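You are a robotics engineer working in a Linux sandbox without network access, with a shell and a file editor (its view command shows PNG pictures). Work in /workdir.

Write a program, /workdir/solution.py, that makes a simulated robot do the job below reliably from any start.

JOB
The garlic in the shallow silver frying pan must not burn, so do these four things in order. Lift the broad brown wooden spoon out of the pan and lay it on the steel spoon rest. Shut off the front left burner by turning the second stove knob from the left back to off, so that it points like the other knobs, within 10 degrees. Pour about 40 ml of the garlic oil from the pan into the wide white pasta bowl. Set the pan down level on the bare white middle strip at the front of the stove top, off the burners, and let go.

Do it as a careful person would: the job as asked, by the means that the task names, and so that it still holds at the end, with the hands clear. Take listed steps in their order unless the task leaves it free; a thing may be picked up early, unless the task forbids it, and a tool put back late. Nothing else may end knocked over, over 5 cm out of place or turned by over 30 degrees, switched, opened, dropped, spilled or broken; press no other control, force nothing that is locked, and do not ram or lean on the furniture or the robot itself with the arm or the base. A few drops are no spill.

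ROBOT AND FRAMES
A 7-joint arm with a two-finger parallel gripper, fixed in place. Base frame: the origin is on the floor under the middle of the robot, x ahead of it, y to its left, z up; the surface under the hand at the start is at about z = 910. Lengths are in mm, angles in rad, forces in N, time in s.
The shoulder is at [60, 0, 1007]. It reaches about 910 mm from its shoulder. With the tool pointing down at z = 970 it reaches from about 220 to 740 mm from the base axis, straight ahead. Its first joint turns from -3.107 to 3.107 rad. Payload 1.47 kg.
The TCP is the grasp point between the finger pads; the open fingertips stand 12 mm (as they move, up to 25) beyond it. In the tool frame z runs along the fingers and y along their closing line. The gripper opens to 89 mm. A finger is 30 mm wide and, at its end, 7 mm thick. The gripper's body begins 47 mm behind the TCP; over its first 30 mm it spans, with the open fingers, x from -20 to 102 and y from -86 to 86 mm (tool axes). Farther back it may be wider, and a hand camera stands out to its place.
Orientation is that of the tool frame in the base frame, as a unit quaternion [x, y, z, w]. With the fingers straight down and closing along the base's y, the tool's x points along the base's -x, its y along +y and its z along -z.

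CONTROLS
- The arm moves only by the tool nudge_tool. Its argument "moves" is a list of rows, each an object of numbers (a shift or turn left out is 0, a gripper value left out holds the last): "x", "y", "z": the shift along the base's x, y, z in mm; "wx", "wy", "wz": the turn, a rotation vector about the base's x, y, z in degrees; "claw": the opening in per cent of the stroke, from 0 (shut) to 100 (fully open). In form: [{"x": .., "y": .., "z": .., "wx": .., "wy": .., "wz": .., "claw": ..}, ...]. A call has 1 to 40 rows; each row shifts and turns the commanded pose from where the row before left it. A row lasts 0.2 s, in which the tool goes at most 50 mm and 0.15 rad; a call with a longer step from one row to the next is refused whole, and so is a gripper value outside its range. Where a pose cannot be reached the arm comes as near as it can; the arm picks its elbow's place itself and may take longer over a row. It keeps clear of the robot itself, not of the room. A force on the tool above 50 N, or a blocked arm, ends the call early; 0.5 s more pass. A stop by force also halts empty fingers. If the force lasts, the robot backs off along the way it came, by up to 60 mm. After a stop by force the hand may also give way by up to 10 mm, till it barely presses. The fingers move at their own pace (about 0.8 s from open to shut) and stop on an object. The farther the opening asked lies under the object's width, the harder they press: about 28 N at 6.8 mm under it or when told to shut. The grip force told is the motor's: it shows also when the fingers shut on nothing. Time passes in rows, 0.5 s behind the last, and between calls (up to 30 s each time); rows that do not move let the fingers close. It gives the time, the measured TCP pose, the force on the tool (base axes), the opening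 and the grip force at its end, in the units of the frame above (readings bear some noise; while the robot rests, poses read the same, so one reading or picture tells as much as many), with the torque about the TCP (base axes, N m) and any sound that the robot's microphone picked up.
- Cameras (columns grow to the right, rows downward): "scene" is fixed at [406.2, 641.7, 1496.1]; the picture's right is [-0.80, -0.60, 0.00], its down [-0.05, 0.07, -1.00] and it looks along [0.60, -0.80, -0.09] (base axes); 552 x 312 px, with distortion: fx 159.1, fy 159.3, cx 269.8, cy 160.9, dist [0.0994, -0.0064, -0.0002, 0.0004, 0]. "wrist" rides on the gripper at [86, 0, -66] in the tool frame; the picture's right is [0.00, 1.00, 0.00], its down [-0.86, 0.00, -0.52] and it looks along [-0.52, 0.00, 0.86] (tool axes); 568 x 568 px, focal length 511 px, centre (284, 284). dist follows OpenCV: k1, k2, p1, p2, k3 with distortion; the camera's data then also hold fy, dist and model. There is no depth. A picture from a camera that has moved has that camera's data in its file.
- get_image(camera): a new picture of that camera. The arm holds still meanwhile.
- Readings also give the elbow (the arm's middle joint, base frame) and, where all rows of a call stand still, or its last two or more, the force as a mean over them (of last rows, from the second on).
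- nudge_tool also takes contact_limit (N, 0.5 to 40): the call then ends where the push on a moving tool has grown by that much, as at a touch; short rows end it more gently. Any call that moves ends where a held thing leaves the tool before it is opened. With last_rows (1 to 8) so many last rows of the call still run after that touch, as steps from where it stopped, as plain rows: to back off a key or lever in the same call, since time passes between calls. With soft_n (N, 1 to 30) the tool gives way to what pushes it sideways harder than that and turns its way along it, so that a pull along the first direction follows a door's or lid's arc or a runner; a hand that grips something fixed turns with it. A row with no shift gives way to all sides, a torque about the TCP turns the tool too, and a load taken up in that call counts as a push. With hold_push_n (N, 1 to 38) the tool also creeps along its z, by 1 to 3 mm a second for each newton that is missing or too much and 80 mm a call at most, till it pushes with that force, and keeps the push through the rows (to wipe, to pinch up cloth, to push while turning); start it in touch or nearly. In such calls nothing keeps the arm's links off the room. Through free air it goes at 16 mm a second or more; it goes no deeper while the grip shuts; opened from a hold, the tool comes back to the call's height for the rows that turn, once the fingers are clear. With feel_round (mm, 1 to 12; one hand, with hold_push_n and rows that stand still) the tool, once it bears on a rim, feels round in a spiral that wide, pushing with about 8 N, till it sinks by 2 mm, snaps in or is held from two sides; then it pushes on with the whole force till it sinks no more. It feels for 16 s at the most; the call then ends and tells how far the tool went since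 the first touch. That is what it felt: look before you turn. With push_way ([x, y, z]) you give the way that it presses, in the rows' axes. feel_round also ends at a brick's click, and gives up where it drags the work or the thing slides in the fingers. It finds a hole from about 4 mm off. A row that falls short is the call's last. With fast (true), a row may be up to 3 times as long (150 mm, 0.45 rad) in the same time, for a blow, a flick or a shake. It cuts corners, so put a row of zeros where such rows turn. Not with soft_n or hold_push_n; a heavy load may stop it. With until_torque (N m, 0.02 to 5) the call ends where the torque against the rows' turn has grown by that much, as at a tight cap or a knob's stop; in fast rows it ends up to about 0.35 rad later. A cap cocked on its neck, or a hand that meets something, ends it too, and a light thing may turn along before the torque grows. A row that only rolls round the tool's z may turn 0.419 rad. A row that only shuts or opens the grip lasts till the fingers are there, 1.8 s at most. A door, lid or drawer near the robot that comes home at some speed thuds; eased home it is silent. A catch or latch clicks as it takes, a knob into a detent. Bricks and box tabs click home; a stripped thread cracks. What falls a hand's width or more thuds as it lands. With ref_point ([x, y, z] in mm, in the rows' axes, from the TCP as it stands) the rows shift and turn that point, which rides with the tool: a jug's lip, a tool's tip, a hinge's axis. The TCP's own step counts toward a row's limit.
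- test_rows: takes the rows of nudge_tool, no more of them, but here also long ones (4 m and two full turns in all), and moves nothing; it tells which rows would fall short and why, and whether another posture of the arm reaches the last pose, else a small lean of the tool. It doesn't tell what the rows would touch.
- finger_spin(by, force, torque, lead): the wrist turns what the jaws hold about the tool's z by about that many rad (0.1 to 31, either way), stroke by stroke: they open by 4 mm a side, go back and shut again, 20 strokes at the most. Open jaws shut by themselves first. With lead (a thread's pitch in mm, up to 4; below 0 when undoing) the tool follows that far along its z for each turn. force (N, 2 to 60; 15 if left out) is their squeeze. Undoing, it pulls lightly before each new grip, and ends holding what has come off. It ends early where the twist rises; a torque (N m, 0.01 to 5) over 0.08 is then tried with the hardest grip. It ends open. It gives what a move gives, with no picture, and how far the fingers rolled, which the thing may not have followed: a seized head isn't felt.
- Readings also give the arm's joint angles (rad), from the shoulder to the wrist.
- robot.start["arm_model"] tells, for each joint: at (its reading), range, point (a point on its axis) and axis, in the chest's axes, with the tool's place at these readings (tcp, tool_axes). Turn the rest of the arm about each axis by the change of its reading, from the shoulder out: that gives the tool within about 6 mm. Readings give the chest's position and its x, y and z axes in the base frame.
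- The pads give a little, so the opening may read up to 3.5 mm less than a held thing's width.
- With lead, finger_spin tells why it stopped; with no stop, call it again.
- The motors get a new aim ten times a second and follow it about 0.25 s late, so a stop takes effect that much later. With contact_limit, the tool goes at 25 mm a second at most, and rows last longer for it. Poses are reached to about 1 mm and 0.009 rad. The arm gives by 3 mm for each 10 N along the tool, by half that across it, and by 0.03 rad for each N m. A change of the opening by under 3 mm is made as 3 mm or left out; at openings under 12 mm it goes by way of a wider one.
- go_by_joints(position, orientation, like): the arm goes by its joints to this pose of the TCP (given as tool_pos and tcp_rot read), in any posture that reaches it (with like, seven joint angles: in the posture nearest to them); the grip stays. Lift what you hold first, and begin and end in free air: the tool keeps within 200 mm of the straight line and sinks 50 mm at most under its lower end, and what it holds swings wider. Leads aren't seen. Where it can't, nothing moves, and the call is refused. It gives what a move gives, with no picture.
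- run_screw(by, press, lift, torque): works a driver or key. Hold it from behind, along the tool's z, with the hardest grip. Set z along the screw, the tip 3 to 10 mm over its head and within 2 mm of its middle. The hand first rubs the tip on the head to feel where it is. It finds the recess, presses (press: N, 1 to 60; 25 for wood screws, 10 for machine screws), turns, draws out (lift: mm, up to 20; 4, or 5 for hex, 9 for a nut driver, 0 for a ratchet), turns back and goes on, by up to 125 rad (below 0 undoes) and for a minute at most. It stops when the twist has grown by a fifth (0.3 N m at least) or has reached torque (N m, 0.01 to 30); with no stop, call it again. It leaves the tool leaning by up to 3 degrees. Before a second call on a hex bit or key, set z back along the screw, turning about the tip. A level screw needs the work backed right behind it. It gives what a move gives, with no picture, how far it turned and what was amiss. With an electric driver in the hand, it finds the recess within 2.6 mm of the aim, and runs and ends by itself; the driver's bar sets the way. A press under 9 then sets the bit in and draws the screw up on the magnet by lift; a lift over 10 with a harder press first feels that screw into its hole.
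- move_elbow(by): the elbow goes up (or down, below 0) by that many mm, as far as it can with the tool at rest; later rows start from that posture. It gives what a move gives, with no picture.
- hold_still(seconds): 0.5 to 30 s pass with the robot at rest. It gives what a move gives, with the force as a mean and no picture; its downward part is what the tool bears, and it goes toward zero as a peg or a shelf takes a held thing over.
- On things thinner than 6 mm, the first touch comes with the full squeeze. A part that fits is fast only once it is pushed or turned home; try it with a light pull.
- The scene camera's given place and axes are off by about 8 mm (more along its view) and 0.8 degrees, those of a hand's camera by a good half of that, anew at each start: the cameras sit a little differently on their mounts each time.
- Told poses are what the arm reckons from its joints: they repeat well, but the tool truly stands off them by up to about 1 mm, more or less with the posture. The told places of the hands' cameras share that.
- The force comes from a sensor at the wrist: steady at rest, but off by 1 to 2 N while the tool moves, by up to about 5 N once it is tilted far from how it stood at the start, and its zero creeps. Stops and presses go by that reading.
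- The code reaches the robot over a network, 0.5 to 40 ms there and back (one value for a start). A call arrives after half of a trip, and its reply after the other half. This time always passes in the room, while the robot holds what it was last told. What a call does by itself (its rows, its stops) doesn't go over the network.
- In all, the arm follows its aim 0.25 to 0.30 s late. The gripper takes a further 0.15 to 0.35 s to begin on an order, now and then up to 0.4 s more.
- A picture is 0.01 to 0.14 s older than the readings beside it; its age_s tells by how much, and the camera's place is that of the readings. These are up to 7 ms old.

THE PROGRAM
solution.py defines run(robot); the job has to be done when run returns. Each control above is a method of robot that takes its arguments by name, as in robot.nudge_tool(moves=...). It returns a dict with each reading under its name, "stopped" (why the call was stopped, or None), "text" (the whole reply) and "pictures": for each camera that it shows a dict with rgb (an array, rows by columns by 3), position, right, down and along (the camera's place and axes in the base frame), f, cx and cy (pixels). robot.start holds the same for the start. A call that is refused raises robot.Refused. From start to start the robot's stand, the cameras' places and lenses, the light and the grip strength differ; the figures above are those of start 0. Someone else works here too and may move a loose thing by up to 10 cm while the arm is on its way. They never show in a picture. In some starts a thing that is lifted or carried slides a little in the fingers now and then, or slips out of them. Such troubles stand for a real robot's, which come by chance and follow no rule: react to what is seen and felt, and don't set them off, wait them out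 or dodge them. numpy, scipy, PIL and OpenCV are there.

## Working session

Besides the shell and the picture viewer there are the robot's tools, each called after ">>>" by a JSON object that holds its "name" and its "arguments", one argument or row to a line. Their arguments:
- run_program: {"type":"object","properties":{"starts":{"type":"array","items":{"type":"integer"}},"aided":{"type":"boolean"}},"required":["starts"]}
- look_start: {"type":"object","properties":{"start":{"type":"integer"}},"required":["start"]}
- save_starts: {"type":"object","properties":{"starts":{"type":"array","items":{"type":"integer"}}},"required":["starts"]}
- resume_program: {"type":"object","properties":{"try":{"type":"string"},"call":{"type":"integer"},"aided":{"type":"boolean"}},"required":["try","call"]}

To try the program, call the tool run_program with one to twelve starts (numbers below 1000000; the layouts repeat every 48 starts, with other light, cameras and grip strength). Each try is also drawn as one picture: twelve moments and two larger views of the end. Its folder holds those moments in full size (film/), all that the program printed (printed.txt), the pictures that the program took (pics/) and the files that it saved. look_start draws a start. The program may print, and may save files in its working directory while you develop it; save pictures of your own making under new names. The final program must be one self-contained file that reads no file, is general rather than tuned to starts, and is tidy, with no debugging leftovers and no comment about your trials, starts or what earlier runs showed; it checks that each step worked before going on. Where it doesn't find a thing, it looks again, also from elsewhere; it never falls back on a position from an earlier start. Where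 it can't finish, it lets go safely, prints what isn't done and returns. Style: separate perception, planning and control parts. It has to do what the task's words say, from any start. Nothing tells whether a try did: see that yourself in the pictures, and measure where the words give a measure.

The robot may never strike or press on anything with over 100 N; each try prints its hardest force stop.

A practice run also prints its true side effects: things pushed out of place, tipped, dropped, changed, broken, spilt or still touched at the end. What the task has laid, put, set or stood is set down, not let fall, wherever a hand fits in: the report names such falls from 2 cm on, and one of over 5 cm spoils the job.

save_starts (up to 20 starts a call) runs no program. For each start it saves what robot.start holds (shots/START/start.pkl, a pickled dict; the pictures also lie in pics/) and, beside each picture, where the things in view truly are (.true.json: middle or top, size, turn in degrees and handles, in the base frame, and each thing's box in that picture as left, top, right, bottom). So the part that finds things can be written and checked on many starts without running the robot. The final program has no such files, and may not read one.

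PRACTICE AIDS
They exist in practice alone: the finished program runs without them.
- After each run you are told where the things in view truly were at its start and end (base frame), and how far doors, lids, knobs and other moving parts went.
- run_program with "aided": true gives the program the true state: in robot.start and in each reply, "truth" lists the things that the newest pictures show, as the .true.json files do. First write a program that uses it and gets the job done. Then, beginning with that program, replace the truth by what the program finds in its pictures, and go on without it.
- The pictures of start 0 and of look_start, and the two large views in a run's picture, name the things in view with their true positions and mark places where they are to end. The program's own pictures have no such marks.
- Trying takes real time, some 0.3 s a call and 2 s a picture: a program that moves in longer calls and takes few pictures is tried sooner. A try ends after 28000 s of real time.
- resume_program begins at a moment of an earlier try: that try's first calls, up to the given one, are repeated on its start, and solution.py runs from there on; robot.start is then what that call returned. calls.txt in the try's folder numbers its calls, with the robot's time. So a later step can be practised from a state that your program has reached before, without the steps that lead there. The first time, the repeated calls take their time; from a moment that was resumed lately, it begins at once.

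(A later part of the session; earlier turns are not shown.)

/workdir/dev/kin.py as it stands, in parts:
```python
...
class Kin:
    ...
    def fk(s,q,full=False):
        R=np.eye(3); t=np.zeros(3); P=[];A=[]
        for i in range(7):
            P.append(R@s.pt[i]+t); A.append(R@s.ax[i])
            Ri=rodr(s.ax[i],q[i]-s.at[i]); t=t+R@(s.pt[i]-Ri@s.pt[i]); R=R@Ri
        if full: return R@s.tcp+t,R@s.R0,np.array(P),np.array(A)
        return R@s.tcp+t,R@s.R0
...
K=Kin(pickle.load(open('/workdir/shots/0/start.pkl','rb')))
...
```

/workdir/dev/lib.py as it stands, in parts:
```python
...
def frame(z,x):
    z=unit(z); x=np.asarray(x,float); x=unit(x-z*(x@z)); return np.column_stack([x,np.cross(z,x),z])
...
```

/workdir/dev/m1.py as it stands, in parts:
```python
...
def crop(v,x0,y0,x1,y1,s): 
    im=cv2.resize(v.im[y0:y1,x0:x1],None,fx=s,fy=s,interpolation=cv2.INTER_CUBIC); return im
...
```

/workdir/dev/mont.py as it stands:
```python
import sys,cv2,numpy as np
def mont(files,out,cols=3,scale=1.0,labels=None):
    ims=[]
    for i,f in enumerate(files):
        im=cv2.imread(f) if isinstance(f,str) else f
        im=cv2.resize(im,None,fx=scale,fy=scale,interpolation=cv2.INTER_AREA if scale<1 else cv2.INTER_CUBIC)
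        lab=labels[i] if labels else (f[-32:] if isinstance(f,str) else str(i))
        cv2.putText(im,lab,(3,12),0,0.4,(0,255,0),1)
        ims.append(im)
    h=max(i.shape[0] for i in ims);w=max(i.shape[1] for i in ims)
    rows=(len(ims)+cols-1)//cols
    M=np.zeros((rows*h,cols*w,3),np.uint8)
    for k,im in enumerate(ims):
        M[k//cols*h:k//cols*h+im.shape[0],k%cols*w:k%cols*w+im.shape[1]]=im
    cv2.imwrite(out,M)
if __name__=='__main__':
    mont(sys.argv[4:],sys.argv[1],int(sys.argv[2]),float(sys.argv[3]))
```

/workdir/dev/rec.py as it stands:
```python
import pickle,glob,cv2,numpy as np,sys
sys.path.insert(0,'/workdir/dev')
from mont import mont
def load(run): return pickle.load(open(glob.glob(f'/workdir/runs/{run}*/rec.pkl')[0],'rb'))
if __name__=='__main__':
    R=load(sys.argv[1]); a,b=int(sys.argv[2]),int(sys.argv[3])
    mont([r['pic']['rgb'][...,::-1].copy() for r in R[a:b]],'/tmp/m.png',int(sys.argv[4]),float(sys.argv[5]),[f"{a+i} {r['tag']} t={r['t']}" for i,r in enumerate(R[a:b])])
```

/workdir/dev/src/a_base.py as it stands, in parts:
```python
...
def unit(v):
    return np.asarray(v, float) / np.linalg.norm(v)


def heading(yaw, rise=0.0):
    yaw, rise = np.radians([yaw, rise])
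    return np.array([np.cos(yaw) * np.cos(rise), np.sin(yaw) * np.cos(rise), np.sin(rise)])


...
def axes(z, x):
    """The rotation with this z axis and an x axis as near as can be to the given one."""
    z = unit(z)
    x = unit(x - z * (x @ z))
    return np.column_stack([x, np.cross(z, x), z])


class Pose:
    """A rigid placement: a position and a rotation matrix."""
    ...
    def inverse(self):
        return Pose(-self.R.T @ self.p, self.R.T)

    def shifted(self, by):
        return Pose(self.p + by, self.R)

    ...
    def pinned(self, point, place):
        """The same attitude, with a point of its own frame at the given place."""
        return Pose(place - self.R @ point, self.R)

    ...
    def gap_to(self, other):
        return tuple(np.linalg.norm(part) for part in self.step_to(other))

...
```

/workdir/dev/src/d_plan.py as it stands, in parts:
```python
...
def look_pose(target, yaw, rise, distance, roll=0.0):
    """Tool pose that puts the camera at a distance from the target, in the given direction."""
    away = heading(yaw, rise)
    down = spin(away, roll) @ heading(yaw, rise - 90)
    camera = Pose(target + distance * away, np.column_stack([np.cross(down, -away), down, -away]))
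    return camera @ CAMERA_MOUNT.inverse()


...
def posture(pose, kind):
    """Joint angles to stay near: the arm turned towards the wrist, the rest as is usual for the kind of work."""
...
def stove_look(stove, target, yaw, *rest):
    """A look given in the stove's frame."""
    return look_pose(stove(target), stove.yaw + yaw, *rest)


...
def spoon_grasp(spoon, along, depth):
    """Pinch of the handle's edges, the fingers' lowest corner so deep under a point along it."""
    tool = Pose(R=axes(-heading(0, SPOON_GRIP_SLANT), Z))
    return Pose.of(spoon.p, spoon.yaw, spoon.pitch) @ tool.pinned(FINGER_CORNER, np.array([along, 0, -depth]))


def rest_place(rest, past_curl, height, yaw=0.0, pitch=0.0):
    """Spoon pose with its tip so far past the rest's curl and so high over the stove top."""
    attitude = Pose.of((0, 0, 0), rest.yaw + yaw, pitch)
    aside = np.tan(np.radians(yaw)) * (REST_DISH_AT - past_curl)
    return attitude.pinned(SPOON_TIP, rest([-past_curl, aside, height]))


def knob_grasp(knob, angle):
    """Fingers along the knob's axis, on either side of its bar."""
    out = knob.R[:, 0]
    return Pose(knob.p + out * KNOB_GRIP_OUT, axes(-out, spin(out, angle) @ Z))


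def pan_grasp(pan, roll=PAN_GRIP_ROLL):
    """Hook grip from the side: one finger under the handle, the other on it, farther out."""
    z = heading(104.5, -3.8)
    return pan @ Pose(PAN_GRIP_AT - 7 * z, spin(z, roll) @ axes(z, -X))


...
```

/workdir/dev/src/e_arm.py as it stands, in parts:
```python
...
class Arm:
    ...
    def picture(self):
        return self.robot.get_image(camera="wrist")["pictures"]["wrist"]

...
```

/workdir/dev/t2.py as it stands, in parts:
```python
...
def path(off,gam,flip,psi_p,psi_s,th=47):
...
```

>>> {"name": "run_program", "arguments": {
  "starts": [1,2,3,7,8,9],
  "aided": true
}}

```text
start 1: the program crashed; ended at 108 s after 77 calls; force stops 0; side effects: none; picture: runs/045_start1/film.png
truly, at the start (base frame, mm): wooden spoon middle [369.0, -552.0, 985.0], turned 147.0 degrees; spoon rest middle [252.0, -811.0, 930.0], turned -91.0 degrees; front left burner knob middle [485.0, -403.0, 838.0], turned to 90.0 degrees (shut 0.0, open 165.0); frying pan middle [408.0, -529.0, 978.0], turned 152.0 degrees; pasta bowl middle [62.0, -569.0, 956.0], turned 180.0 degrees; stove middle strip top [281.0, -535.0, 914.0], turned 180.0 degrees
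truly, at the end (base frame, mm): wooden spoon middle [241.0, -802.0, 944.0], turned 94.0 degrees; spoon rest middle [252.0, -811.0, 930.0], turned -91.0 degrees; front left burner knob middle [485.0, -403.0, 838.0], turned to -0.0 degrees (shut 0.0, open 165.0); frying pan middle [435.0, -496.0, 978.0], turned 83.0 degrees; pasta bowl middle [62.0, -569.0, 956.0], turned 180.0 degrees; stove middle strip top [281.0, -535.0, 914.0], turned 180.0 degrees
truly, parts that move: front left burner knob turns from 0 (shut) to 165 (open) degrees: 90 at the start, -0 to 90.1 on the way, -0 at the end; oven knob turns from 0 (shut) to 265 (open) degrees: 0 at the start, 0 to 0 on the way, 0 at the end; back left burner knob turns from 0 (shut) to 165 (open) degrees: 0 at the start, 0 to 0 on the way, 0 at the end; front right burner knob turns from 0 (shut) to 165 (open) degrees: 0 at the start, 0 to 0 on the way, 0 at the end; back right burner knob turns from 0 (shut) to 165 (open) degrees: 0 at the start, 0 to 0 on the way, 0 at the end; oven door turns from 0 (shut) to 88 (open) degrees: -0 at the start, -0 to -0 on the way, -0 at the end
refused it found no way there; nothing moved
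spoon False False 21.5 27.6 [ 0. -5. -1.] 155 [ 3.  0. -1.] 159
slide [1.2 0.2]
laid True [-395.   36.   30.] [-395.   36.   30.] 94 end [-243.   46.   38.] 44.5
knob 9.6 -0.0 63.7
refused it found no way there; nothing moved
pan False 0.0 19.9 [ 2.5 -2.7 -1.1] 0.5
Traceback (most recent call last):
  File "solution.py", line 3, in run
    def run(robot): collect.run(robot,(35.5,39))
                    ~~~~~~~~~~~^^^^^^^^^^^^^^^^^
  File "/workdir/dev/collect.py", line 82, in run
    arm.move(pour_pose(stove,bowl,b-1.5,height=22),hold=hold,speed=30,turn_rate=6); hold=arm.pose.inverse()@pan()
    ~~~~~~~~^^^^^^^^^^^^^^^^^^^^^^^^^^^^^^^^^^^^^^^^^^^^^^^^^^^^^^^^^^^^^^^^^^^^^^
  File "<string>", line 296, in move
  File "<string>", line 286, in attempt
Refused: the rows must be a list of 1 to 40 entries

start 2: the program ran to its end; ended at 174 s after 105 calls; force stops 0; side effects: wooden spoon was dropped, not set down; wooden spoon was let fall 5 cm into its place; picture: runs/045_start2/film.png
truly, at the start (base frame, mm): wooden spoon middle [419.0, -452.0, 985.0], turned 147.0 degrees; spoon rest middle [302.0, -711.0, 930.0], turned -91.0 degrees; front left burner knob middle [535.0, -303.0, 838.0], turned to 90.0 degrees (shut 0.0, open 165.0); frying pan middle [458.0, -429.0, 978.0], turned 152.0 degrees; pasta bowl middle [112.0, -469.0, 956.0], turned 180.0 degrees; stove middle strip top [331.0, -435.0, 914.0], turned 180.0 degrees; burner grate middle [112.0, -472.0, 922.0], turned 180.0 degrees; hood light knob middle [100.0, -421.0, 1655.0], turned to 90.0 degrees (shut 0.0, open 90.0); front right burner knob middle [131.0, -303.0, 838.0], turned to 0.0 degrees (shut 0.0, open 165.0); back right burner knob middle [31.0, -303.0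, 838.0], turned to 0.0 degrees (shut 0.0, open 165.0)
truly, at the end (base frame, mm): wooden spoon middle [282.0, -663.0, 943.0], turned 107.0 degrees; spoon rest middle [303.0, -711.0, 930.0], turned -91.0 degrees; front left burner knob middle [535.0, -303.0, 838.0], turned to -0.0 degrees (shut 0.0, open 165.0); frying pan middle [281.0, -328.0, 958.0], turned 120.0 degrees; pasta bowl middle [112.0, -469.0, 956.0], turned 180.0 degrees; stove middle strip top [331.0, -435.0, 914.0], turned 180.0 degrees; burner grate middle [112.0, -472.0, 922.0], turned 180.0 degrees; hood light knob middle [100.0, -421.0, 1655.0], turned to 90.0 degrees (shut 0.0, open 90.0); stock pot lid middle [112.0, -699.0, 1094.0], turned -90.0 degrees
truly, parts that move: front left burner knob turns from 0 (shut) to 165 (open) degrees: 90 at the start, -0 to 90 on the way, -0 at the end; hood light knob turns from 0 (shut) to 90 (open) degrees: 90 at the start, 90 to 90 on the way, 90 at the end; front right burner knob turns from 0 (shut) to 165 (open) degrees: 0 at the start, 0 to 0 on the way, 0 at the end; back right burner knob turns from 0 (shut) to 165 (open) degrees: 0 at the start, 0 to 0 on the way, 0 at the end; oven knob turns from 0 (shut) to 265 (open) degrees: 0 at the start, 0 to 0 on the way, 0 at the end; back left burner knob turns from 0 (shut) to 165 (open) degrees: 0 at the start, 0 to 0 on the way, 0 at the end; oven door turns from 0 (shut) to 88 (open) degrees: -0 at the start, -0 to -0 on the way, -0 at the end
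short survey0 [59.  9.]
spoon False False 21.7 19.7 [ 1. -4. -1.] 156 [ 3. -2. -1.] 159
slide [0.8 0.2]
laid False [-348.   39.   83.] [-346.   34.   30.] 94 end [-196.   44.   54.] 44.1
knob 9.4 -0.0 63.1
pan False 39.2 19.4 [ -0.7  -1.1 -11.5] 0.5
pour 35.5 35.6 53.5
pour 39 38.9 53.2
low [-107.    1.    1.] 52.8
end [-109.   -1.   -1.] 120 0 170.4

start 3: the program ran to its end; ended at 166 s after 106 calls; force stops 0; side effects: none; picture: runs/045_start3/film.png
truly, at the start (base frame, mm): wooden spoon middle [469.0, -502.0, 985.0], turned 147.0 degrees; spoon rest middle [352.0, -761.0, 930.0], turned -91.0 degrees; front left burner knob middle [585.0, -353.0, 838.0], turned to 90.0 degrees (shut 0.0, open 165.0); frying pan middle [508.0, -479.0, 978.0], turned 152.0 degrees; pasta bowl middle [162.0, -519.0, 956.0], turned 180.0 degrees; stove middle strip top [381.0, -485.0, 914.0], turned 180.0 degrees
truly, at the end (base frame, mm): wooden spoon middle [338.0, -753.0, 944.0], turned 94.0 degrees; spoon rest middle [352.0, -761.0, 930.0], turned -91.0 degrees; front left burner knob middle [585.0, -353.0, 838.0], turned to -0.0 degrees (shut 0.0, open 165.0); frying pan middle [330.0, -377.0, 958.0], turned 122.0 degrees; pasta bowl middle [162.0, -519.0, 956.0], turned 180.0 degrees; stove middle strip top [381.0, -485.0, 914.0], turned 180.0 degrees; burner grate middle [162.0, -523.0, 922.0], turned 180.0 degrees; hood light knob middle [150.0, -471.0, 1655.0], turned to 90.0 degrees (shut 0.0, open 90.0); stock pot lid middle [162.0, -749.0, 1094.0], turned -90.0 degrees
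truly, parts that move: front left burner knob turns from 0 (shut) to 165 (open) degrees: 90 at the start, -0 to 90 on the way, -0 at the end; hood light knob turns from 0 (shut) to 90 (open) degrees: 90 at the start, 90 to 90 on the way, 90 at the end; oven knob turns from 0 (shut) to 265 (open) degrees: 0 at the start, 0 to 0 on the way, 0 at the end; back left burner knob turns from 0 (shut) to 165 (open) degrees: 0 at the start, 0 to 0 on the way, 0 at the end; front right burner knob turns from 0 (shut) to 165 (open) degrees: 0 at the start, 0 to 0 on the way, 0 at the end; back right burner knob turns from 0 (shut) to 165 (open) degrees: 0 at the start, 0 to 0 on the way, 0 at the end; oven door turns from 0 (shut) to 88 (open) degrees: -0 at the start, -0 to -0 on the way, -0 at the end
refused it found no way there; nothing moved
spoon False False 21.6 27.8 [ 0. -5. -1.] 155 [ 3.  0. -1.] 159
slide [1.  0.3]
laid True [-396.   39.   30.] [-396.   39.   30.] 94 end [-244.   49.   38.] 43.3
knob 9.6 -0.0 59.7
pan False 36.0 28.0 [ 1.  -2.1 -9.8] -3.3
pour 35.5 35.0 35.3
pour 39 37.4 32.4
low [-105.   -1.    3.] 31.9
end [-106.   -3.   -1.] 122 0 162.3

start 7: the program ran to its end; ended at 174 s after 106 calls; force stops 0; side effects: none; picture: runs/045_start7/film.png
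truly, at the start (base frame, mm): wooden spoon middle [419.0, -452.0, 985.0], turned 147.0 degrees; spoon rest middle [302.0, -711.0, 930.0], turned -91.0 degrees; front left burner knob middle [535.0, -303.0, 838.0], turned to 90.0 degrees (shut 0.0, open 165.0); frying pan middle [458.0, -429.0, 978.0], turned 152.0 degrees; pasta bowl middle [112.0, -469.0, 956.0], turned 180.0 degrees; stove middle strip top [331.0, -435.0, 914.0], turned 180.0 degrees
truly, at the end (base frame, mm): wooden spoon middle [291.0, -702.0, 944.0], turned 94.0 degrees; spoon rest middle [302.0, -711.0, 930.0], turned -91.0 degrees; front left burner knob middle [535.0, -303.0, 838.0], turned to -0.0 degrees (shut 0.0, open 165.0); frying pan middle [280.0, -328.0, 958.0], turned 121.0 degrees; pasta bowl middle [112.0, -469.0, 956.0], turned 180.0 degrees; stove middle strip top [331.0, -435.0, 914.0], turned 180.0 degrees; burner grate middle [112.0, -472.0, 922.0], turned -180.0 degrees; hood light knob middle [100.0, -421.0, 1655.0], turned to 90.0 degrees (shut 0.0, open 90.0); stock pot lid middle [112.0, -699.0, 1094.0], turned -90.0 degrees
truly, parts that move: front left burner knob turns from 0 (shut) to 165 (open) degrees: 90 at the start, -0 to 90.2 on the way, -0 at the end; hood light knob turns from 0 (shut) to 90 (open) degrees: 90 at the start, 90 to 90 on the way, 90 at the end; oven knob turns from 0 (shut) to 265 (open) degrees: 0 at the start, 0 to 0 on the way, 0 at the end; back left burner knob turns from 0 (shut) to 165 (open) degrees: 0 at the start, 0 to 0 on the way, 0 at the end; front right burner knob turns from 0 (shut) to 165 (open) degrees: 0 at the start, 0 to 0 on the way, 0 at the end; back right burner knob turns from 0 (shut) to 165 (open)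 degrees: 0 at the start, 0 to 0 on the way, 0 at the end; oven door turns from 0 (shut) to 88 (open) degrees: -0 at the start, -0 to -0 on the way, -0 at the end
refused it found no way there; nothing moved
spoon False False 21.6 27.7 [ 0. -5. -1.] 155 [ 3.  0. -1.] 159
slide [0.8 0.4]
laid True [-395.   37.   30.] [-395.   36.   30.] 94 end [-243.   46.   38.] 45.9
knob 9.6 -0.0 64.5
pan False 36.4 27.5 [ 2.3  0.3 -9.8] -2.6
pour 35.5 35.6 36.0
pour 39 38.6 35.2
low [-106.    1.    3.] 35.2
end [-108.   -1.   -1.] 121 0 170.0

start 8: the program ran to its end; ended at 171 s after 105 calls; force stops 0; side effects: none; picture: runs/045_start8/film.png
truly, at the start (base frame, mm): wooden spoon middle [469.0, -502.0, 985.0], turned 147.0 degrees; spoon rest middle [352.0, -761.0, 930.0], turned -91.0 degrees; front left burner knob middle [585.0, -353.0, 838.0], turned to 90.0 degrees (shut 0.0, open 165.0); frying pan middle [508.0, -479.0, 978.0], turned 152.0 degrees; pasta bowl middle [162.0, -519.0, 956.0], turned 180.0 degrees; stove middle strip top [381.0, -485.0, 914.0], turned 180.0 degrees; burner grate middle [162.0, -522.0, 922.0], turned 180.0 degrees; front right burner knob middle [181.0, -353.0, 838.0], turned to 0.0 degrees (shut 0.0, open 165.0); back right burner knob middle [81.0, -353.0, 838.0], turned to 0.0 degrees (shut 0.0, open 165.0); stock pot lid middle [162.0, -749.0, 1094.0], turned -90.0 degrees; oven knob middle [383.0, -353.0, 838.0], turned to 0.0 degrees (shut 0.0, open 265.0); stock pot middle [162.0, -749.0, 1003.0], turned -90.0 degrees
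truly, at the end (base frame, mm): wooden spoon middle [341.0, -751.0, 944.0], turned 94.0 degrees; spoon rest middle [352.0, -761.0, 930.0], turned -91.0 degrees; front left burner knob middle [585.0, -353.0, 838.0], turned to -0.0 degrees (shut 0.0, open 165.0); frying pan middle [331.0, -379.0, 958.0], turned 121.0 degrees; pasta bowl middle [162.0, -519.0, 956.0], turned -180.0 degrees; stove middle strip top [381.0, -485.0, 914.0], turned 180.0 degrees; burner grate middle [162.0, -522.0, 922.0], turned -180.0 degrees; stock pot lid middle [162.0, -749.0, 1094.0], turned -90.0 degrees
truly, parts that move: front left burner knob turns from 0 (shut) to 165 (open) degrees: 90 at the start, -0 to 90 on the way, -0 at the end; front right burner knob turns from 0 (shut) to 165 (open) degrees: 0 at the start, 0 to 0 on the way, 0 at the end; back right burner knob turns from 0 (shut) to 165 (open) degrees: 0 at the start, 0 to 0 on the way, 0 at the end; oven knob turns from 0 (shut) to 265 (open) degrees: 0 at the start, 0 to 0 on the way, 0 at the end; back left burner knob turns from 0 (shut) to 165 (open) degrees: 0 at the start, 0 to 0 on the way, 0 at the end; oven door turns from 0 (shut) to 88 (open) degrees: -0 at the start, -0 to -0 on the way, -0 at the end
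short survey0 [91. 12.]
short survey1 [35.  4.]
spoon False False 21.7 20.6 [ 1. -4. -1.] 156 [ 3. -1. -1.] 159
slide [7.3 3.2]
laid True [-394.   36.   30.] [-394.   36.   30.] 94 end [-242.   46.   38.] 44.7
knob 9.7 -0.0 61.9
pan False 38.4 19.5 [  1.9   0.2 -11.1] -0.7
pour 35.5 35.6 42.0
pour 39 39.1 42.0
low [-105.    1.    1.] 43.5
end [-109.   -2.   -1.] 121 0 167.2

start 9: the program ran to its end; ended at 167 s after 106 calls; force stops 0; side effects: none; picture: runs/045_start9/film.png
truly, at the start (base frame, mm): wooden spoon middle [419.0, -502.0, 985.0], turned 147.0 degrees; spoon rest middle [302.0, -761.0, 930.0], turned -91.0 degrees; front left burner knob middle [535.0, -353.0, 838.0], turned to 90.0 degrees (shut 0.0, open 165.0); frying pan middle [458.0, -479.0, 978.0], turned 152.0 degrees; pasta bowl middle [112.0, -519.0, 956.0], turned 180.0 degrees; stove middle strip top [331.0, -485.0, 914.0], turned 180.0 degrees
truly, at the end (base frame, mm): wooden spoon middle [289.0, -752.0, 944.0], turned 94.0 degrees; spoon rest middle [302.0, -761.0, 930.0], turned -91.0 degrees; front left burner knob middle [535.0, -353.0, 838.0], turned to -0.0 degrees (shut 0.0, open 165.0); frying pan middle [279.0, -378.0, 958.0], turned 121.0 degrees; pasta bowl middle [112.0, -519.0, 956.0], turned -180.0 degrees; stove middle strip top [331.0, -485.0, 914.0], turned 180.0 degrees; burner grate middle [112.0, -522.0, 922.0], turned -180.0 degrees; stock pot lid middle [112.0, -749.0, 1094.0], turned -90.0 degrees
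truly, parts that move: front left burner knob turns from 0 (shut) to 165 (open) degrees: 90 at the start, -0 to 90 on the way, -0 at the end; oven knob turns from 0 (shut) to 265 (open) degrees: 0 at the start, 0 to 0 on the way, 0 at the end; back left burner knob turns from 0 (shut) to 165 (open) degrees: 0 at the start, 0 to 0 on the way, 0 at the end; front right burner knob turns from 0 (shut) to 165 (open) degrees: 0 at the start, 0 to 0 on the way, 0 at the end; back right burner knob turns from 0 (shut) to 165 (open) degrees: 0 at the start, 0 to 0 on the way, 0 at the end; oven door turns from 0 (shut) to 88 (open) degrees: -0 at the start, -0 to -0 on the way, -0 at the end
refused it found no way there; nothing moved
spoon False False 21.8 27.7 [ 1. -4. -1.] 156 [ 3. -2. -1.] 159
slide [0.5 0.1]
laid True [-395.   38.   30.] [-395.   38.   30.] 94 end [-243.   48.   38.] 43.1
knob 9.5 -0.0 59.9
pan False 36.0 27.8 [ 0.1 -1.1 -9.7] -3.7
pour 35.5 34.8 35.4
pour 39 37.2 32.0
low [-107.    1.    5.] 31.6
end [-108.   -0.   -1.] 121 0 162.9
```

```bash
cd /workdir; python3 - <<'E'
import sys; sys.path.insert(0,'dev')
from rec import *
np.set_printoptions(precision=2,suppress=True,linewidth=200)
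Rs=[load('045_start2'),load('045_start7'),load('045_start1')]
for i in range(1,28):
    print(f"{Rs[0][i]['tag']:11s}",*[np.array2string(R[i]['q'],precision=1,floatmode='fixed',sign=' ')+f" {R[i]['t']:5.1f}" for R in Rs])
print([ (r['tag'],r['tool'][0].round()) for r in Rs[0][10:14]]);print([ (r['tag'],r['tool'][0].round()) for r in Rs[1][10:14]])
E
sed -n 28,42p runs/045_start2/calls.txt
```

```text
scan0       [-2.2 -0.6  0.2  1.7 -2.2 -1.3  2.3]   7.4 [-1.4 -1.3  0.2  2.2  1.1  1.5 -0.8]   6.1 [ 0.2 -1.2 -0.3  2.2 -0.8  1.2  0.5]   5.0
scan1       [-2.2 -0.6  0.2  1.7 -2.2 -1.3  2.3]   8.6 [-1.9 -1.1  0.1  2.2  0.8  1.2 -0.7]   8.8 [-0.0 -1.3 -0.3  2.2 -1.0  1.3  0.6]   6.9
survey0     [-2.9 -1.7  0.3  1.8 -1.8 -1.7  3.1]  11.4 [-2.2 -1.8  0.9  2.1  0.7  1.2  0.6]  11.4 [-0.2 -0.3 -0.1  2.1 -1.3  1.4  1.8]   9.3
survey1     [-2.9 -0.8  0.7  1.4 -2.3 -1.4  3.0]  14.5 [-2.3 -1.1  0.6  2.0  0.6  1.2 -0.0]  13.8 [-0.3 -0.6 -0.5  1.9 -1.0  1.2  0.9]  11.8
survey2     [-2.0 -0.6  0.4  2.4 -1.6 -0.4  1.7]  16.7 [-1.8 -0.7  0.7  2.5  1.6 -0.0 -1.1]  15.9 [-0.2 -0.6 -1.0  2.2 -1.8  0.3  1.4]  13.8
survey3     [-2.6 -0.4  1.1  1.3 -2.3 -1.2  2.6]  18.9 [-1.8 -0.7  0.6  2.0  0.8  1.0 -0.6]  18.1 [ 0.3 -0.8 -0.9  1.9 -0.8  1.0  0.2]  16.0
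survey4     [-2.2  0.5  0.7  1.5 -2.3 -1.4  1.4]  21.3 [-1.6 -0.2 -0.1  2.0  1.1  1.6 -1.9]  20.5 [ 0.5 -1.5 -1.1  1.6 -0.6  1.3 -0.8]  18.5
prespoon    [-1.8  0.1  0.7  1.5 -2.8 -1.0  2.5]  23.7 [-1.6 -0.4  0.4  2.2  0.7  0.9 -0.9]  23.0 [ 0.4 -1.0 -1.2  1.9 -0.8  1.0 -0.0]  20.9
spoon_shut  [-2.0  0.1  0.7  1.8 -2.6 -0.9  1.9]  31.2 [-1.5 -0.3  0.3  2.4  0.9  0.8 -1.4]  30.8 [ 0.4 -1.2 -1.3  2.1 -0.9  1.0 -0.3]  28.9
spoon_up    [-1.9  0.1  0.7  1.6 -2.6 -1.0  2.1]  33.2 [-1.6 -0.4  0.3  2.2  0.8  1.0 -1.2]  32.8 [ 0.4 -1.1 -1.2  1.9 -0.8  1.1 -0.3]  31.0
spoon_stage [-2.4 -1.0  0.8  2.1 -2.3 -1.1  2.9]  36.6 [-1.9 -1.2  0.7  2.5  0.7  1.0  0.0]  36.2 [-0.3 -0.8 -0.6  2.4 -1.0  1.0  1.0]  34.4
spoon_over  [-3.1 -0.7  1.5  1.8 -2.3 -0.6  2.8]  39.2 [-2.9 -0.5  1.8  2.2  0.8  0.1 -0.2]  39.4 [ 1.0 -0.5 -2.2  1.8 -1.3  0.5  1.1]  37.8
laid        [-2.9 -0.7  1.2  1.8 -2.2 -0.8  2.8]  44.1 [-2.6 -0.7  1.5  2.3  1.3  0.2 -0.5]  45.9 [ 0.9 -0.2 -2.2  2.0 -1.4  0.3  1.3]  44.5
laid2       [-2.2 -0.6  0.7  2.2 -2.1 -0.5  2.4]  46.1 [-2.1 -0.9  0.9  2.5  1.3  0.3 -0.7]  48.0 [ 1.6  0.3 -2.9  2.4 -0.0 -0.1  0.1]  46.6
knobs       [-0.1 -0.7  0.4  2.8 -1.1  0.8  0.7]  49.3 [-0.1 -0.7  0.4  2.8 -1.1  0.8  0.7]  51.5 [-0.1 -1.0 -0.1  3.0 -1.5  0.7  0.6]  50.6
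knob1       [-0.5  0.2  0.5  2.6 -2.1  1.3  1.3]  51.3 [-0.5  0.2  0.5  2.6 -2.1  1.3  1.4]  53.5 [-0.2  0.1 -0.2  2.7 -2.4  1.1  1.5]  52.6
knob2       [-0.3  0.8  0.4  2.0 -1.7  1.8  1.1]  53.3 [-0.3  0.8  0.4  2.0 -1.7  1.8  1.1]  55.5 [-0.1  0.7 -0.1  2.2 -1.7  1.5  1.2]  54.7
knob3       [-0.3  0.8  0.5  2.0 -1.7  1.9  2.8]  66.8 [-0.3  0.8  0.5  2.0 -1.7  1.9  2.7]  67.5 [-0.1  0.7  0.0  2.2 -1.7  1.6  2.8]  66.5
pan0        [-1.6 -0.7  1.1  1.9 -0.4  1.0  1.2]  71.3 [-1.6 -0.7  1.1  1.9 -0.4  1.0  1.2]  72.0 [-1.6 -0.6  0.9  2.0 -0.5  0.8  1.1]  71.4
pan1        [-0.8 -0.6  0.0  2.1 -0.0  0.8  0.1]  73.5 [-0.8 -0.6  0.0  2.1 -0.1  0.8  0.1]  74.3 [-0.9 -0.4 -0.2  2.0  0.1  0.7 -0.2]  73.7
bowl        [-1.6 -0.9  0.2  2.2  0.2  0.9 -0.0]  76.1 [-1.6 -0.9  0.2  2.2  0.2  0.9 -0.0]  76.9 [-1.2 -0.6 -0.1  2.1 -0.1  0.8  0.1]  75.7
prepan0     [-0.6 -0.1  0.6  2.4 -1.3  1.7  1.2]  82.9 [-0.5  0.1  0.5  2.2 -1.3  1.8  1.2]  83.7 [-3.0 -1.2  1.6  0.6  0.1  2.0  0.7]  82.7
prepan1     [-0.7  0.0  0.5  2.4 -1.5  1.5  1.3]  84.5 [-0.6  0.1  0.4  2.3 -1.5  1.6  1.2]  85.3 [-3.1 -1.2  1.6  0.6  0.1  2.0  0.7]  83.5
pan_in      [-0.8  0.0  0.4  2.4 -1.7  1.4  1.5]  90.1 [-0.6  0.1  0.3  2.3 -1.6  1.5  1.4]  90.9 [-3.1 -1.4  1.6  0.7  0.1  2.1  0.5]  91.6
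pan_shut    [-0.8  0.0  0.4  2.4 -1.7  1.4  1.4]  92.9 [-0.6  0.1  0.3  2.3 -1.6  1.5  1.4]  93.0 [-3.1 -1.4  1.6  0.7  0.1  2.1  0.5]  93.4
pan_lift    [-0.8  0.0  0.4  2.4 -1.6  1.4  1.4]  95.1 [-0.6  0.1  0.3  2.3 -1.6  1.5  1.4]  96.1 [-3.1 -1.4  1.7  0.7  0.0  2.1  0.5]  95.7
bowl0       [-0.7 -0.1  0.5  2.4 -1.1  1.9  1.4]  99.7 [-0.6 -0.1  0.4  2.4 -1.1  1.9  1.4] 100.7 [-3.1 -1.4  1.6  0.7  0.0  2.1  0.5]  96.7
[('spoon_up', array([ 307., -403., 1100.])), ('spoon_stage', array([ 267., -301., 1093.])), ('spoon_over', array([ 283., -518., 1026.])), ('laid', array([ 280., -472., 1093.]))]
[('spoon_up', array([ 306., -402., 1100.])), ('spoon_stage', array([ 266., -302., 1094.])), ('spoon_over', array([ 284., -569., 1009.])), ('laid', array([ 281., -512., 1024.]))]
28 39.2 s get_image
29 40.2 s nudge_tool
30 41.2 s nudge_tool
31 42.4 s nudge_tool
32 44.1 s nudge_tool
33 44.2 s get_image
34 46.1 s nudge_tool
35 46.2 s get_image
36 49.3 s go_by_joints
37 49.3 s get_image
38 51.3 s nudge_tool
39 51.4 s get_image
40 53.3 s nudge_tool
41 53.4 s get_image
42 54.8 s nudge_tool
```

```bash
cd /workdir; cat > dev/t5.py <<'E'
import sys; sys.path.insert(0,'/workdir/dev')
from kin import K
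exec(''.join(open(f'/workdir/dev/src/{n}.py').read() for n in ('a_base','b_shapes','d_plan','e_arm')))
np.set_printoptions(precision=1,suppress=True,linewidth=220,floatmode='fixed',sign=' ')
SH=[(0,0),(0,-100),(50,0),(100,-50)]
def ik(pose,like):
    like=np.array(like,float)
    def res(q):
        p,R=K.fk(q); return np.r_[(p-pose.p),200*Rotation.from_matrix(R@pose.R.T).as_rotvec(),0.5*(q-like)]
    s=least_squares(res,like,bounds=(K.lim[:,0],K.lim[:,1])); return s.x,np.linalg.norm(s.fun[:6])
def lp(target,yaw,rise,dist,up):
    away=heading(yaw,rise); d=heading(up,-60); d=heading(up) if rise>0 else d; down=unit(d-away*(d@away))
    return Pose(target+dist*away,np.column_stack([np.cross(down,-away),down,-away]))@CAMERA_MOUNT.inverse()
def show(name,fn,kind):
    out=[]
    for s in SH:
        st=Pose.of((281+s[0],-307+s[1],914),90); p=fn(st); q,e=ik(p,posture(p,kind)); out.append(f"{q}{'!%d'%e if e>1 else ''}")
    print(f'{name:9s}',*out)
if __name__=='__main__':
    for az in (-10,-50,-90):
        p=look_pose(heading(az)*580+Z*954,az+180,80,480); print(az,p.p,*ik(p,posture(p,'over')))
    for n,(t,y,r,d,u) in dict(a=((-120,-90,70),-15,62,370,10),b=((-200,110,40),0,84,440,10),c=((-360,25,20),5,66,430,15),d=((-140,-140,60),50,78,420,45),e=((-120,-70,80),110,62,340,70)).items():
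        show(n,lambda st: lp(st(t),90+y,r,d,90+u),'over')
    sp=lambda st: Pose.of(st([-141,-90.5,71]),147,18)
    show('prespoon',lambda st: spoon_grasp(sp(st),120,7).shifted(sp(st).R[:,2]*90),'over')
    rest=lambda st: Pose.of(st([-282,27,0]),89)
    for a in ((-15,90,5,17),(130,70,5,11),(264,25,5,3)):
        show('lay',lambda st: spoon_grasp(rest_place(rest(st),*a),120,22),'over')
    show('laid2',lambda st: lp(st((-330,30,30)),102,66,400,102),'over')
    for d in (400,330): show('knobs',lambda st: stove_look(st,(2,-130,-76),0,32,d,90),'knob')
    show('knob',lambda st: knob_grasp(Pose.of(st([22,-204,-76]),90),90),'knob')
    for n,(t,y,r,d,u) in dict(a=((-130,-140,60),-25,55,400,40),b=((-130,-140,60),-20,78,400,50),c=((-200,90,40),-50,62,430,50)).items():
        show('pan'+n,lambda st: lp(st(t),90+y,r,d,90+u),'pan')
    pan=lambda st: Pose.of(st([-170,-216,20]),152)
    show('prepan',lambda st: (pan_grasp(pan(st),20)@Pose((0,0,-130))).shifted(Z*30),'pan')
    show('pan',lambda st: pan_grasp(pan(st)),'pan')
E
python3 dev/t5.py
```

```text
-10 [ 468.0  -82.5 1319.0] [-0.2 -0.6 -0.0  1.8  0.0  1.1 -0.0] 0.00027718731533503594
-50 [ 305.4 -364.0 1319.0] [-0.9 -0.5 -0.1  1.8  0.0  1.1 -0.1] 0.00032331070583607334
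-90 [   0.0 -475.2 1319.0] [-1.6 -0.4 -0.1  1.7  0.1  1.1 -0.1] 0.0005175722615305841
a         [-1.2 -0.7  0.6  2.2 -0.5  0.9  0.9] [-1.1 -0.4  0.4  2.1 -0.8  0.8  1.0] [-0.9 -0.4  0.5  2.0 -0.8  1.1  1.2] [-0.6 -0.1  0.2  1.8 -1.0  1.2  1.2]
b         [-1.3 -0.5 -0.0  1.8 -0.1  1.1  0.1] [-1.3 -0.1 -0.0  1.6 -0.0  1.1  0.0] [-1.2 -0.4  0.1  1.8 -0.1  1.1  0.2] [-1.1 -0.2  0.0  1.6 -0.2  1.1  0.3]
c         [-1.3 -0.4  0.1  2.2 -0.2  0.4  0.2] [-1.3 -0.1 -0.0  1.9 -0.2  0.4  0.1] [-1.3 -0.3  0.2  2.1 -0.4  0.4  0.4] [-1.1 -0.1  0.1  1.9 -0.5  0.5  0.6]
d         [-0.8 -0.5 -0.1  1.9  0.1  0.9 -0.2] [-0.9 -0.2 -0.2  1.7  0.2  0.9 -0.4] [-0.8 -0.4 -0.1  1.9  0.0  0.9 -0.1] [-0.8 -0.1 -0.1  1.6  0.1  0.9 -0.1]
e         [-1.1 -0.2 -0.5  1.9  0.9  1.4 -1.2] [-1.6  0.2 -0.0  1.5  1.0  1.5 -1.2] [-1.0 -0.2 -0.4  1.9  0.9  1.3 -1.2] [-1.2  0.0 -0.2  1.7  1.0  1.3 -1.1]
prespoon  [-0.7 -0.5 -0.4  2.3  0.2  0.8 -0.6] [-1.0 -0.1 -0.2  2.0  0.5  0.8 -0.9] [-0.7 -0.4 -0.3  2.2  0.2  0.7 -0.6] [-0.8 -0.2 -0.2  2.0  0.4  0.7 -0.6]
lay       [-1.2 -1.0  0.2  2.7 -0.1  0.8  0.5] [-1.4 -0.6  0.2  2.5 -0.2  0.6  0.5] [-1.2 -0.9  0.3  2.6 -0.1  0.8  0.7] [-1.2 -0.6  0.4  2.4 -0.3  0.7  0.8]
lay       [-1.6 -0.5  0.4  2.6 -0.2  0.3  0.6] [-1.4 -0.1  0.1  2.3 -0.6  0.3  0.8] [-1.6 -0.4  0.5  2.5 -0.4  0.3  0.8] [-1.1 -0.1  0.1  2.2 -0.8  0.4  1.1]
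lay       [-1.4  0.1  0.1  2.1 -1.9  0.1  2.0] [-0.8  0.5 -0.6  2.0  0.2 -0.2  0.1] [-1.2  0.2 -0.0  2.1 -1.7  0.2  1.9] [-0.9  0.4 -0.3  1.9 -1.4  0.2  1.7]
laid2     [-1.4 -0.5  0.1  2.3 -0.1  0.4  0.2] [-1.3 -0.1 -0.0  2.0 -0.2  0.3  0.2] [-1.4 -0.4  0.2  2.2 -0.3  0.4  0.4] [-1.2 -0.2  0.1  2.0 -0.5  0.4  0.6]
knobs     [ 0.6 -0.8 -0.1  2.9 -1.2  1.3  0.8] [ 0.2 -1.0 -0.3  3.0 -1.5  1.0  0.6] [ 0.5 -0.6 -0.1  2.8 -1.3  1.2  0.8] [ 0.3 -0.4 -0.2  2.7 -1.5  1.0  0.8]
knobs     [ 0.3 -0.9 -0.2  3.0 -1.5  1.1  0.8] [-0.1 -0.8 -0.4  3.0 -2.0  0.7  0.8] [ 0.3 -0.6 -0.2  2.9 -1.6  1.0  0.9] [ 0.1 -0.3 -0.2  2.7 -1.8  0.8  1.0]
knob      [-0.0  0.6 -0.0  2.2 -1.6  1.5  1.2] [-0.3  0.7 -0.0  2.1 -1.9  1.5  1.2] [-0.0  0.7 -0.0  2.0 -1.6  1.5  1.2] [-0.1  0.8 -0.0  1.8 -1.7  1.5  1.1]
pana      [-0.5 -0.4  0.2  2.0 -0.8  1.1  0.6] [-0.7 -0.2  0.2  1.9 -0.8  0.9  0.5] [-0.5 -0.2  0.3  1.9 -0.9  1.1  0.6] [-0.7  0.0  0.5  1.7 -0.9  1.1  0.6]
panb      [-0.7 -0.3 -0.1  1.8 -0.2  1.1 -0.0] [-1.2 -0.1  0.3  1.5 -0.0  1.0 -0.3] [-0.8 -0.2  0.1  1.7 -0.2  1.1  0.0] [-1.2  0.1  0.6  1.4 -0.3  1.1  0.0]
panc      [-0.6 -0.5 -0.2  1.9 -0.5  1.2 -0.2] [-1.1 -0.2  0.0  1.7 -0.3  1.0 -0.4] [-0.7 -0.4 -0.1  1.9 -0.5  1.2 -0.1] [-1.0 -0.1  0.2  1.6 -0.4  1.1 -0.2]
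prepan    [-0.5 -0.2  0.5  2.6 -1.3  1.6  1.2] [-0.8 -0.2  0.4  2.5 -1.6  1.4  1.2] [-0.5 -0.0  0.5  2.4 -1.3  1.7  1.2] [-0.6  0.1  0.5  2.2 -1.5  1.7  1.2]
pan       [-0.9 -0.1  0.4  2.6 -1.7  1.4  1.5] [-1.1  0.1  0.4  2.4 -1.9  1.3  1.5] [-0.8  0.0  0.4  2.4 -1.6  1.4  1.5] [-0.8  0.2  0.4  2.2 -1.7  1.5  1.4]
```

```bash
cd /workdir/dev/src; cat > c1_view.py <<'E'
# ======================================================================== perception: pictures

class View:
    """One wrist picture with the camera's place."""

    def __init__(self, picture, jaw_width):
        self.rgb = np.ascontiguousarray(picture["rgb"], np.uint8)
        self.told = Pose(picture["position"], np.column_stack([picture[k] for k in ("right", "down", "along")]))
        self.camera = self.told
        self.focal = picture["f"]
        self.centre = np.array([picture["cx"], picture["cy"]]) - 0.5
        self.shade = cv2.GaussianBlur(np.log(self.rgb.astype(np.float32) + 14), (0, 0), 0.8)
        self.clear = self.beside_fingers(jaw_width)
        self.features = None

    def beside_fingers(self, jaw_width):
        """Mask of the pixels that the fingers leave free."""
        tip = 26.5 - 13 * (jaw_width / JAW_STROKE) ** 2.5
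        profile = ((-1.5, 0), (10, 0), (19, -13), (34, -55), (-1.5, -55))
        clear = np.full(self.rgb.shape[:2], 255, np.uint8)
        for side in (-1, 1):
            hull = [(x, side * (jaw_width / 2 + y), tip + z) for x in (-17, 17) for y, z in profile]
            points = CAMERA_MOUNT.inverse()(hull)
            pixels = self.centre + self.focal * points[:, :2] / points[:, 2:]
            outline = cv2.convexHull(pixels.round().astype(np.int32))
            cv2.fillConvexPoly(clear, outline, 0)
            cv2.polylines(clear, [outline], True, 0, 24)
        return clear

    def project(self, points):
        """Pixels and depths of points given in the base frame."""
        local = (points - self.camera.p) @ self.camera.R
        depth = np.maximum(local[..., 2], 1.0)
        return self.centre + self.focal * local[..., :2] / depth[..., None], depth

    def rays(self, pixels):
        local = np.column_stack([(pixels - self.centre) / self.focal, np.ones(len(pixels))])
        return local @ self.camera.R.T / np.linalg.norm(local, axis=1)[:, None]

    def shows(self, pixels, border=2.0):
        size = np.array(self.rgb.shape[1::-1])
        inside = ((pixels > border) & (pixels < size - 1 - border)).all(-1)
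        column, row = np.moveaxis(np.clip(pixels, 0, size - 1).astype(int), -1, 0)
        return inside & (self.clear[row, column] > 0)

    def read(self, image, pixels):
        """The image's values at an array of pixels with two leading axes."""
        pixels = np.clip(pixels, -10, 10000).astype(np.float32)
        return cv2.remap(image, pixels[..., 0], pixels[..., 1], cv2.INTER_LINEAR, borderMode=cv2.BORDER_REPLICATE)

    def flatten(self, image, plane, xs, ys):
        """The image laid onto a grid in a plane (rows along y), and where it is valid."""
        grid = np.stack(np.meshgrid(xs, ys, [0.0]), -1)[:, :, 0]
        pixels, _ = self.project(plane(grid))
        return self.read(image, pixels), self.shows(pixels)


class Camera:
    """Makes views, and finds how the camera really sits on the hand from points that several of them share."""

    def __init__(self):
        self.offset = np.zeros(6)
        self.views = []
        self.pairs = []
        self.matched = []

    def view(self, picture, jaw_width):
        view = View(picture, jaw_width)
        view.camera = view.told @ self.correction(self.offset)
        self.views.append(view)
        return view

    @staticmethod
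    def correction(offset):
        return Pose(offset[:3], Rotation.from_rotvec(offset[3:] / 1000).as_matrix())

    @staticmethod
    def match(a, b):
        for view in (a, b):
            if view.features is None:
                grey = cv2.cvtColor(view.rgb, cv2.COLOR_RGB2GRAY)
                grey = (255 * np.sqrt(grey / 255)).astype(np.uint8)
                spots, marks = cv2.SIFT_create(900, contrastThreshold=0.015).detectAndCompute(grey, view.clear)
                view.features = np.array([spot.pt for spot in spots]).reshape(-1, 2) - 0.25, marks
        if min(len(a.features[0]), len(b.features[0])) < 2:
            return np.zeros((0, 2)), np.zeros((0, 2))
        good = [best for best, second in cv2.BFMatcher().knnMatch(a.features[1], b.features[1], k=2)
                if best.distance < 0.75 * second.distance]
        return a.features[0][[m.queryIdx for m in good]], b.features[0][[m.trainIdx for m in good]]

    def misses(self, offset, pairs):
        """By how many pixels the rays of matched points pass each other."""
        correction = self.correction(offset)
        for view in self.matched:
            view.camera = view.told @ correction
        gaps = []
        for a, b, in_a, in_b in pairs:
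            base = unit(b.camera.p - a.camera.p)
            from_a, from_b = np.cross(a.rays(in_a), base), np.cross(b.rays(in_b), base)
            spread = np.sqrt((from_a ** 2 + from_b ** 2).sum(1))
            gaps.append(a.focal * (from_a * b.rays(in_b)).sum(1) / spread)
        return gaps

    def calibrate(self, views):
        """Add views of a still scene to those already used, and correct all views."""
        views = [view for view in views if view not in self.matched]
        self.matched += views
        for a, b in itertools.combinations(views, 2):
            shift, _ = a.told.gap_to(b.told)
            if shift > 30 and a.told.R[:, 2] @ b.told.R[:, 2] > 0.65:
                self.pairs.append((a, b, *self.match(a, b)))
        for bound, scale in ((12.0, 1.5), (2.0, 0.4)):
            near = [np.abs(gaps) < bound for gaps in self.misses(self.offset, self.pairs)]
            pairs = [(a, b, in_a[keep], in_b[keep]) for (a, b, in_a, in_b), keep in zip(self.pairs, near)]
            self.offset = least_squares(
                lambda offset: np.concatenate(self.misses(offset, pairs) + [offset / ([12] * 3 + [20] * 3)]),
                self.offset, loss="cauchy", f_scale=scale, diff_step=1e-4).x
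        for view in self.views:
            view.camera = view.told @ self.correction(self.offset)


E
cd /workdir; cat > dev/h.py <<'E'
import sys,glob,pickle,time,os; sys.path.insert(0,'/workdir/dev')
from mont import mont
for f in sorted(glob.glob('/workdir/dev/src/*.py')): exec(compile(open(f).read(),f,'exec'))
np.set_printoptions(precision=1,suppress=True,linewidth=200)
class Run:
    def __init__(s,name,cal=None):
        s.name=name; s.dir=glob.glob(f'/workdir/runs/{name}*')[0]; s.rec=pickle.load(open(s.dir+'/rec.pkl','rb')); s.cam=Camera(); s.v=[]
        if cal is None and os.path.exists(s.dir+'/cal.npy'): cal=np.load(s.dir+'/cal.npy')
        if cal is not None: s.cam.offset=np.array(cal,float)
        known={}
        for r in s.rec:
            v=s.cam.view(r['pic'],r['w']); v.tag=r['tag']; v.r=r; known.update({t['name']:t for t in r.get('truth',[])}); v.T=dict(known); v.tool=Pose(*r['tool']); s.v.append(v)
    def get(s,*tags): return [v for v in s.v if any(v.tag.startswith(t) for t in tags)]
def t_stove(v): return Pose.of(np.array(v.T['stove middle strip']['top'])+[0,128,0],90)
def t_pan(v):
    t=v.T['frying pan']; c=np.array(t['centre']); h=np.array(t['handles'][0])-c
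    return Pose.of(c,t['yaw'],0 if t['tilt']==0 else np.degrees(np.arcsin(h[2]/np.linalg.norm(h)))-10.9).pinned(np.array([101.5,0,44]),c)
def t_spoon(v):
    t=v.T['wooden spoon']; return Pose.of(t['centre'],t['yaw'],t['tilt'])@Pose((0,-4.5,0))
def t_rest(v):
    t=v.T['spoon rest']; return Pose.of(np.array(t['centre'])*[1,1,0]+Z*914+heading(t['yaw']+180)*122,t['yaw']+180)
def t_bowl(v): return Pose(np.array(v.T['pasta bowl']['centre'])*[1,1,0]+Z*934)
def overlay(v,pts,s=1,crop=None,col=(255,255,0),px=None,gain=False):
    im=v.rgb[...,::-1]
    if gain: im=(255*np.sqrt(im/255)).astype(np.uint8)
    im=cv2.resize(im,None,fx=s,fy=s,interpolation=cv2.INTER_CUBIC)
    for P,c in ([(v.project(p)[0],col) for p in pts]+list(px or [])):
        for p in (P+0.5)*s:
            if np.abs(p).max()<5000: cv2.circle(im,(int(p[0]),int(p[1])),1 if s>1 else 0,c,-1)
    if crop: im=im[crop[1]*s:crop[3]*s,crop[0]*s:crop[2]*s]
    return im
OLD=['044_start5','045_start2','045_start3','045_start7','045_start8','045_start9','045_start1']
E
cat > /tmp/a.py <<'E'
from h import *
for n in OLD:
    R=Run(n,np.zeros(6)); t=time.process_time(); R.cam.calibrate(R.get('scan','survey')); t=time.process_time()-t; o1=R.cam.offset.copy()
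    g=np.concatenate(R.cam.misses(o1,R.cam.pairs)); k=abs(g)<2
    R=Run(n,np.zeros(6)); R.cam.calibrate(R.get('start','scan','survey','prespoon')); o2=R.cam.offset.copy()
    R.cam.calibrate(R.get('laid','knob','pan0','pan1','bowl','prepan')[:12]); g2=np.concatenate(R.cam.misses(R.cam.offset,R.cam.pairs))
    print(n,f'{t:.1f}s',k.sum(),np.median(abs(g[k])).round(2),o1,o2,R.cam.offset,(abs(g2)<2).sum()); np.save(R.dir+'/cal.npy',R.cam.offset)
ims=[]
for v in R.get('scan1','prespoon','laid2','spoon_up','pan_in','knob2'):
    im=v.rgb[...,::-1].copy(); im[v.clear==0,1]+=60; ims.append(im)
mont(ims,'/tmp/m.png',6,0.4)
E
PYTHONPATH=dev python3 /tmp/a.py
```

```text
Traceback (most recent call last):
  File "/tmp/a.py", line 1, in <module>
    from h import *
  File "/workdir/dev/h.py", line 2, in <module>
    from mont import mont
  File "/workdir/dev/mont.py", line 1, in <module>
    import sys,cv2,numpy as np
ModuleNotFoundError: No module named 'cv2'
```

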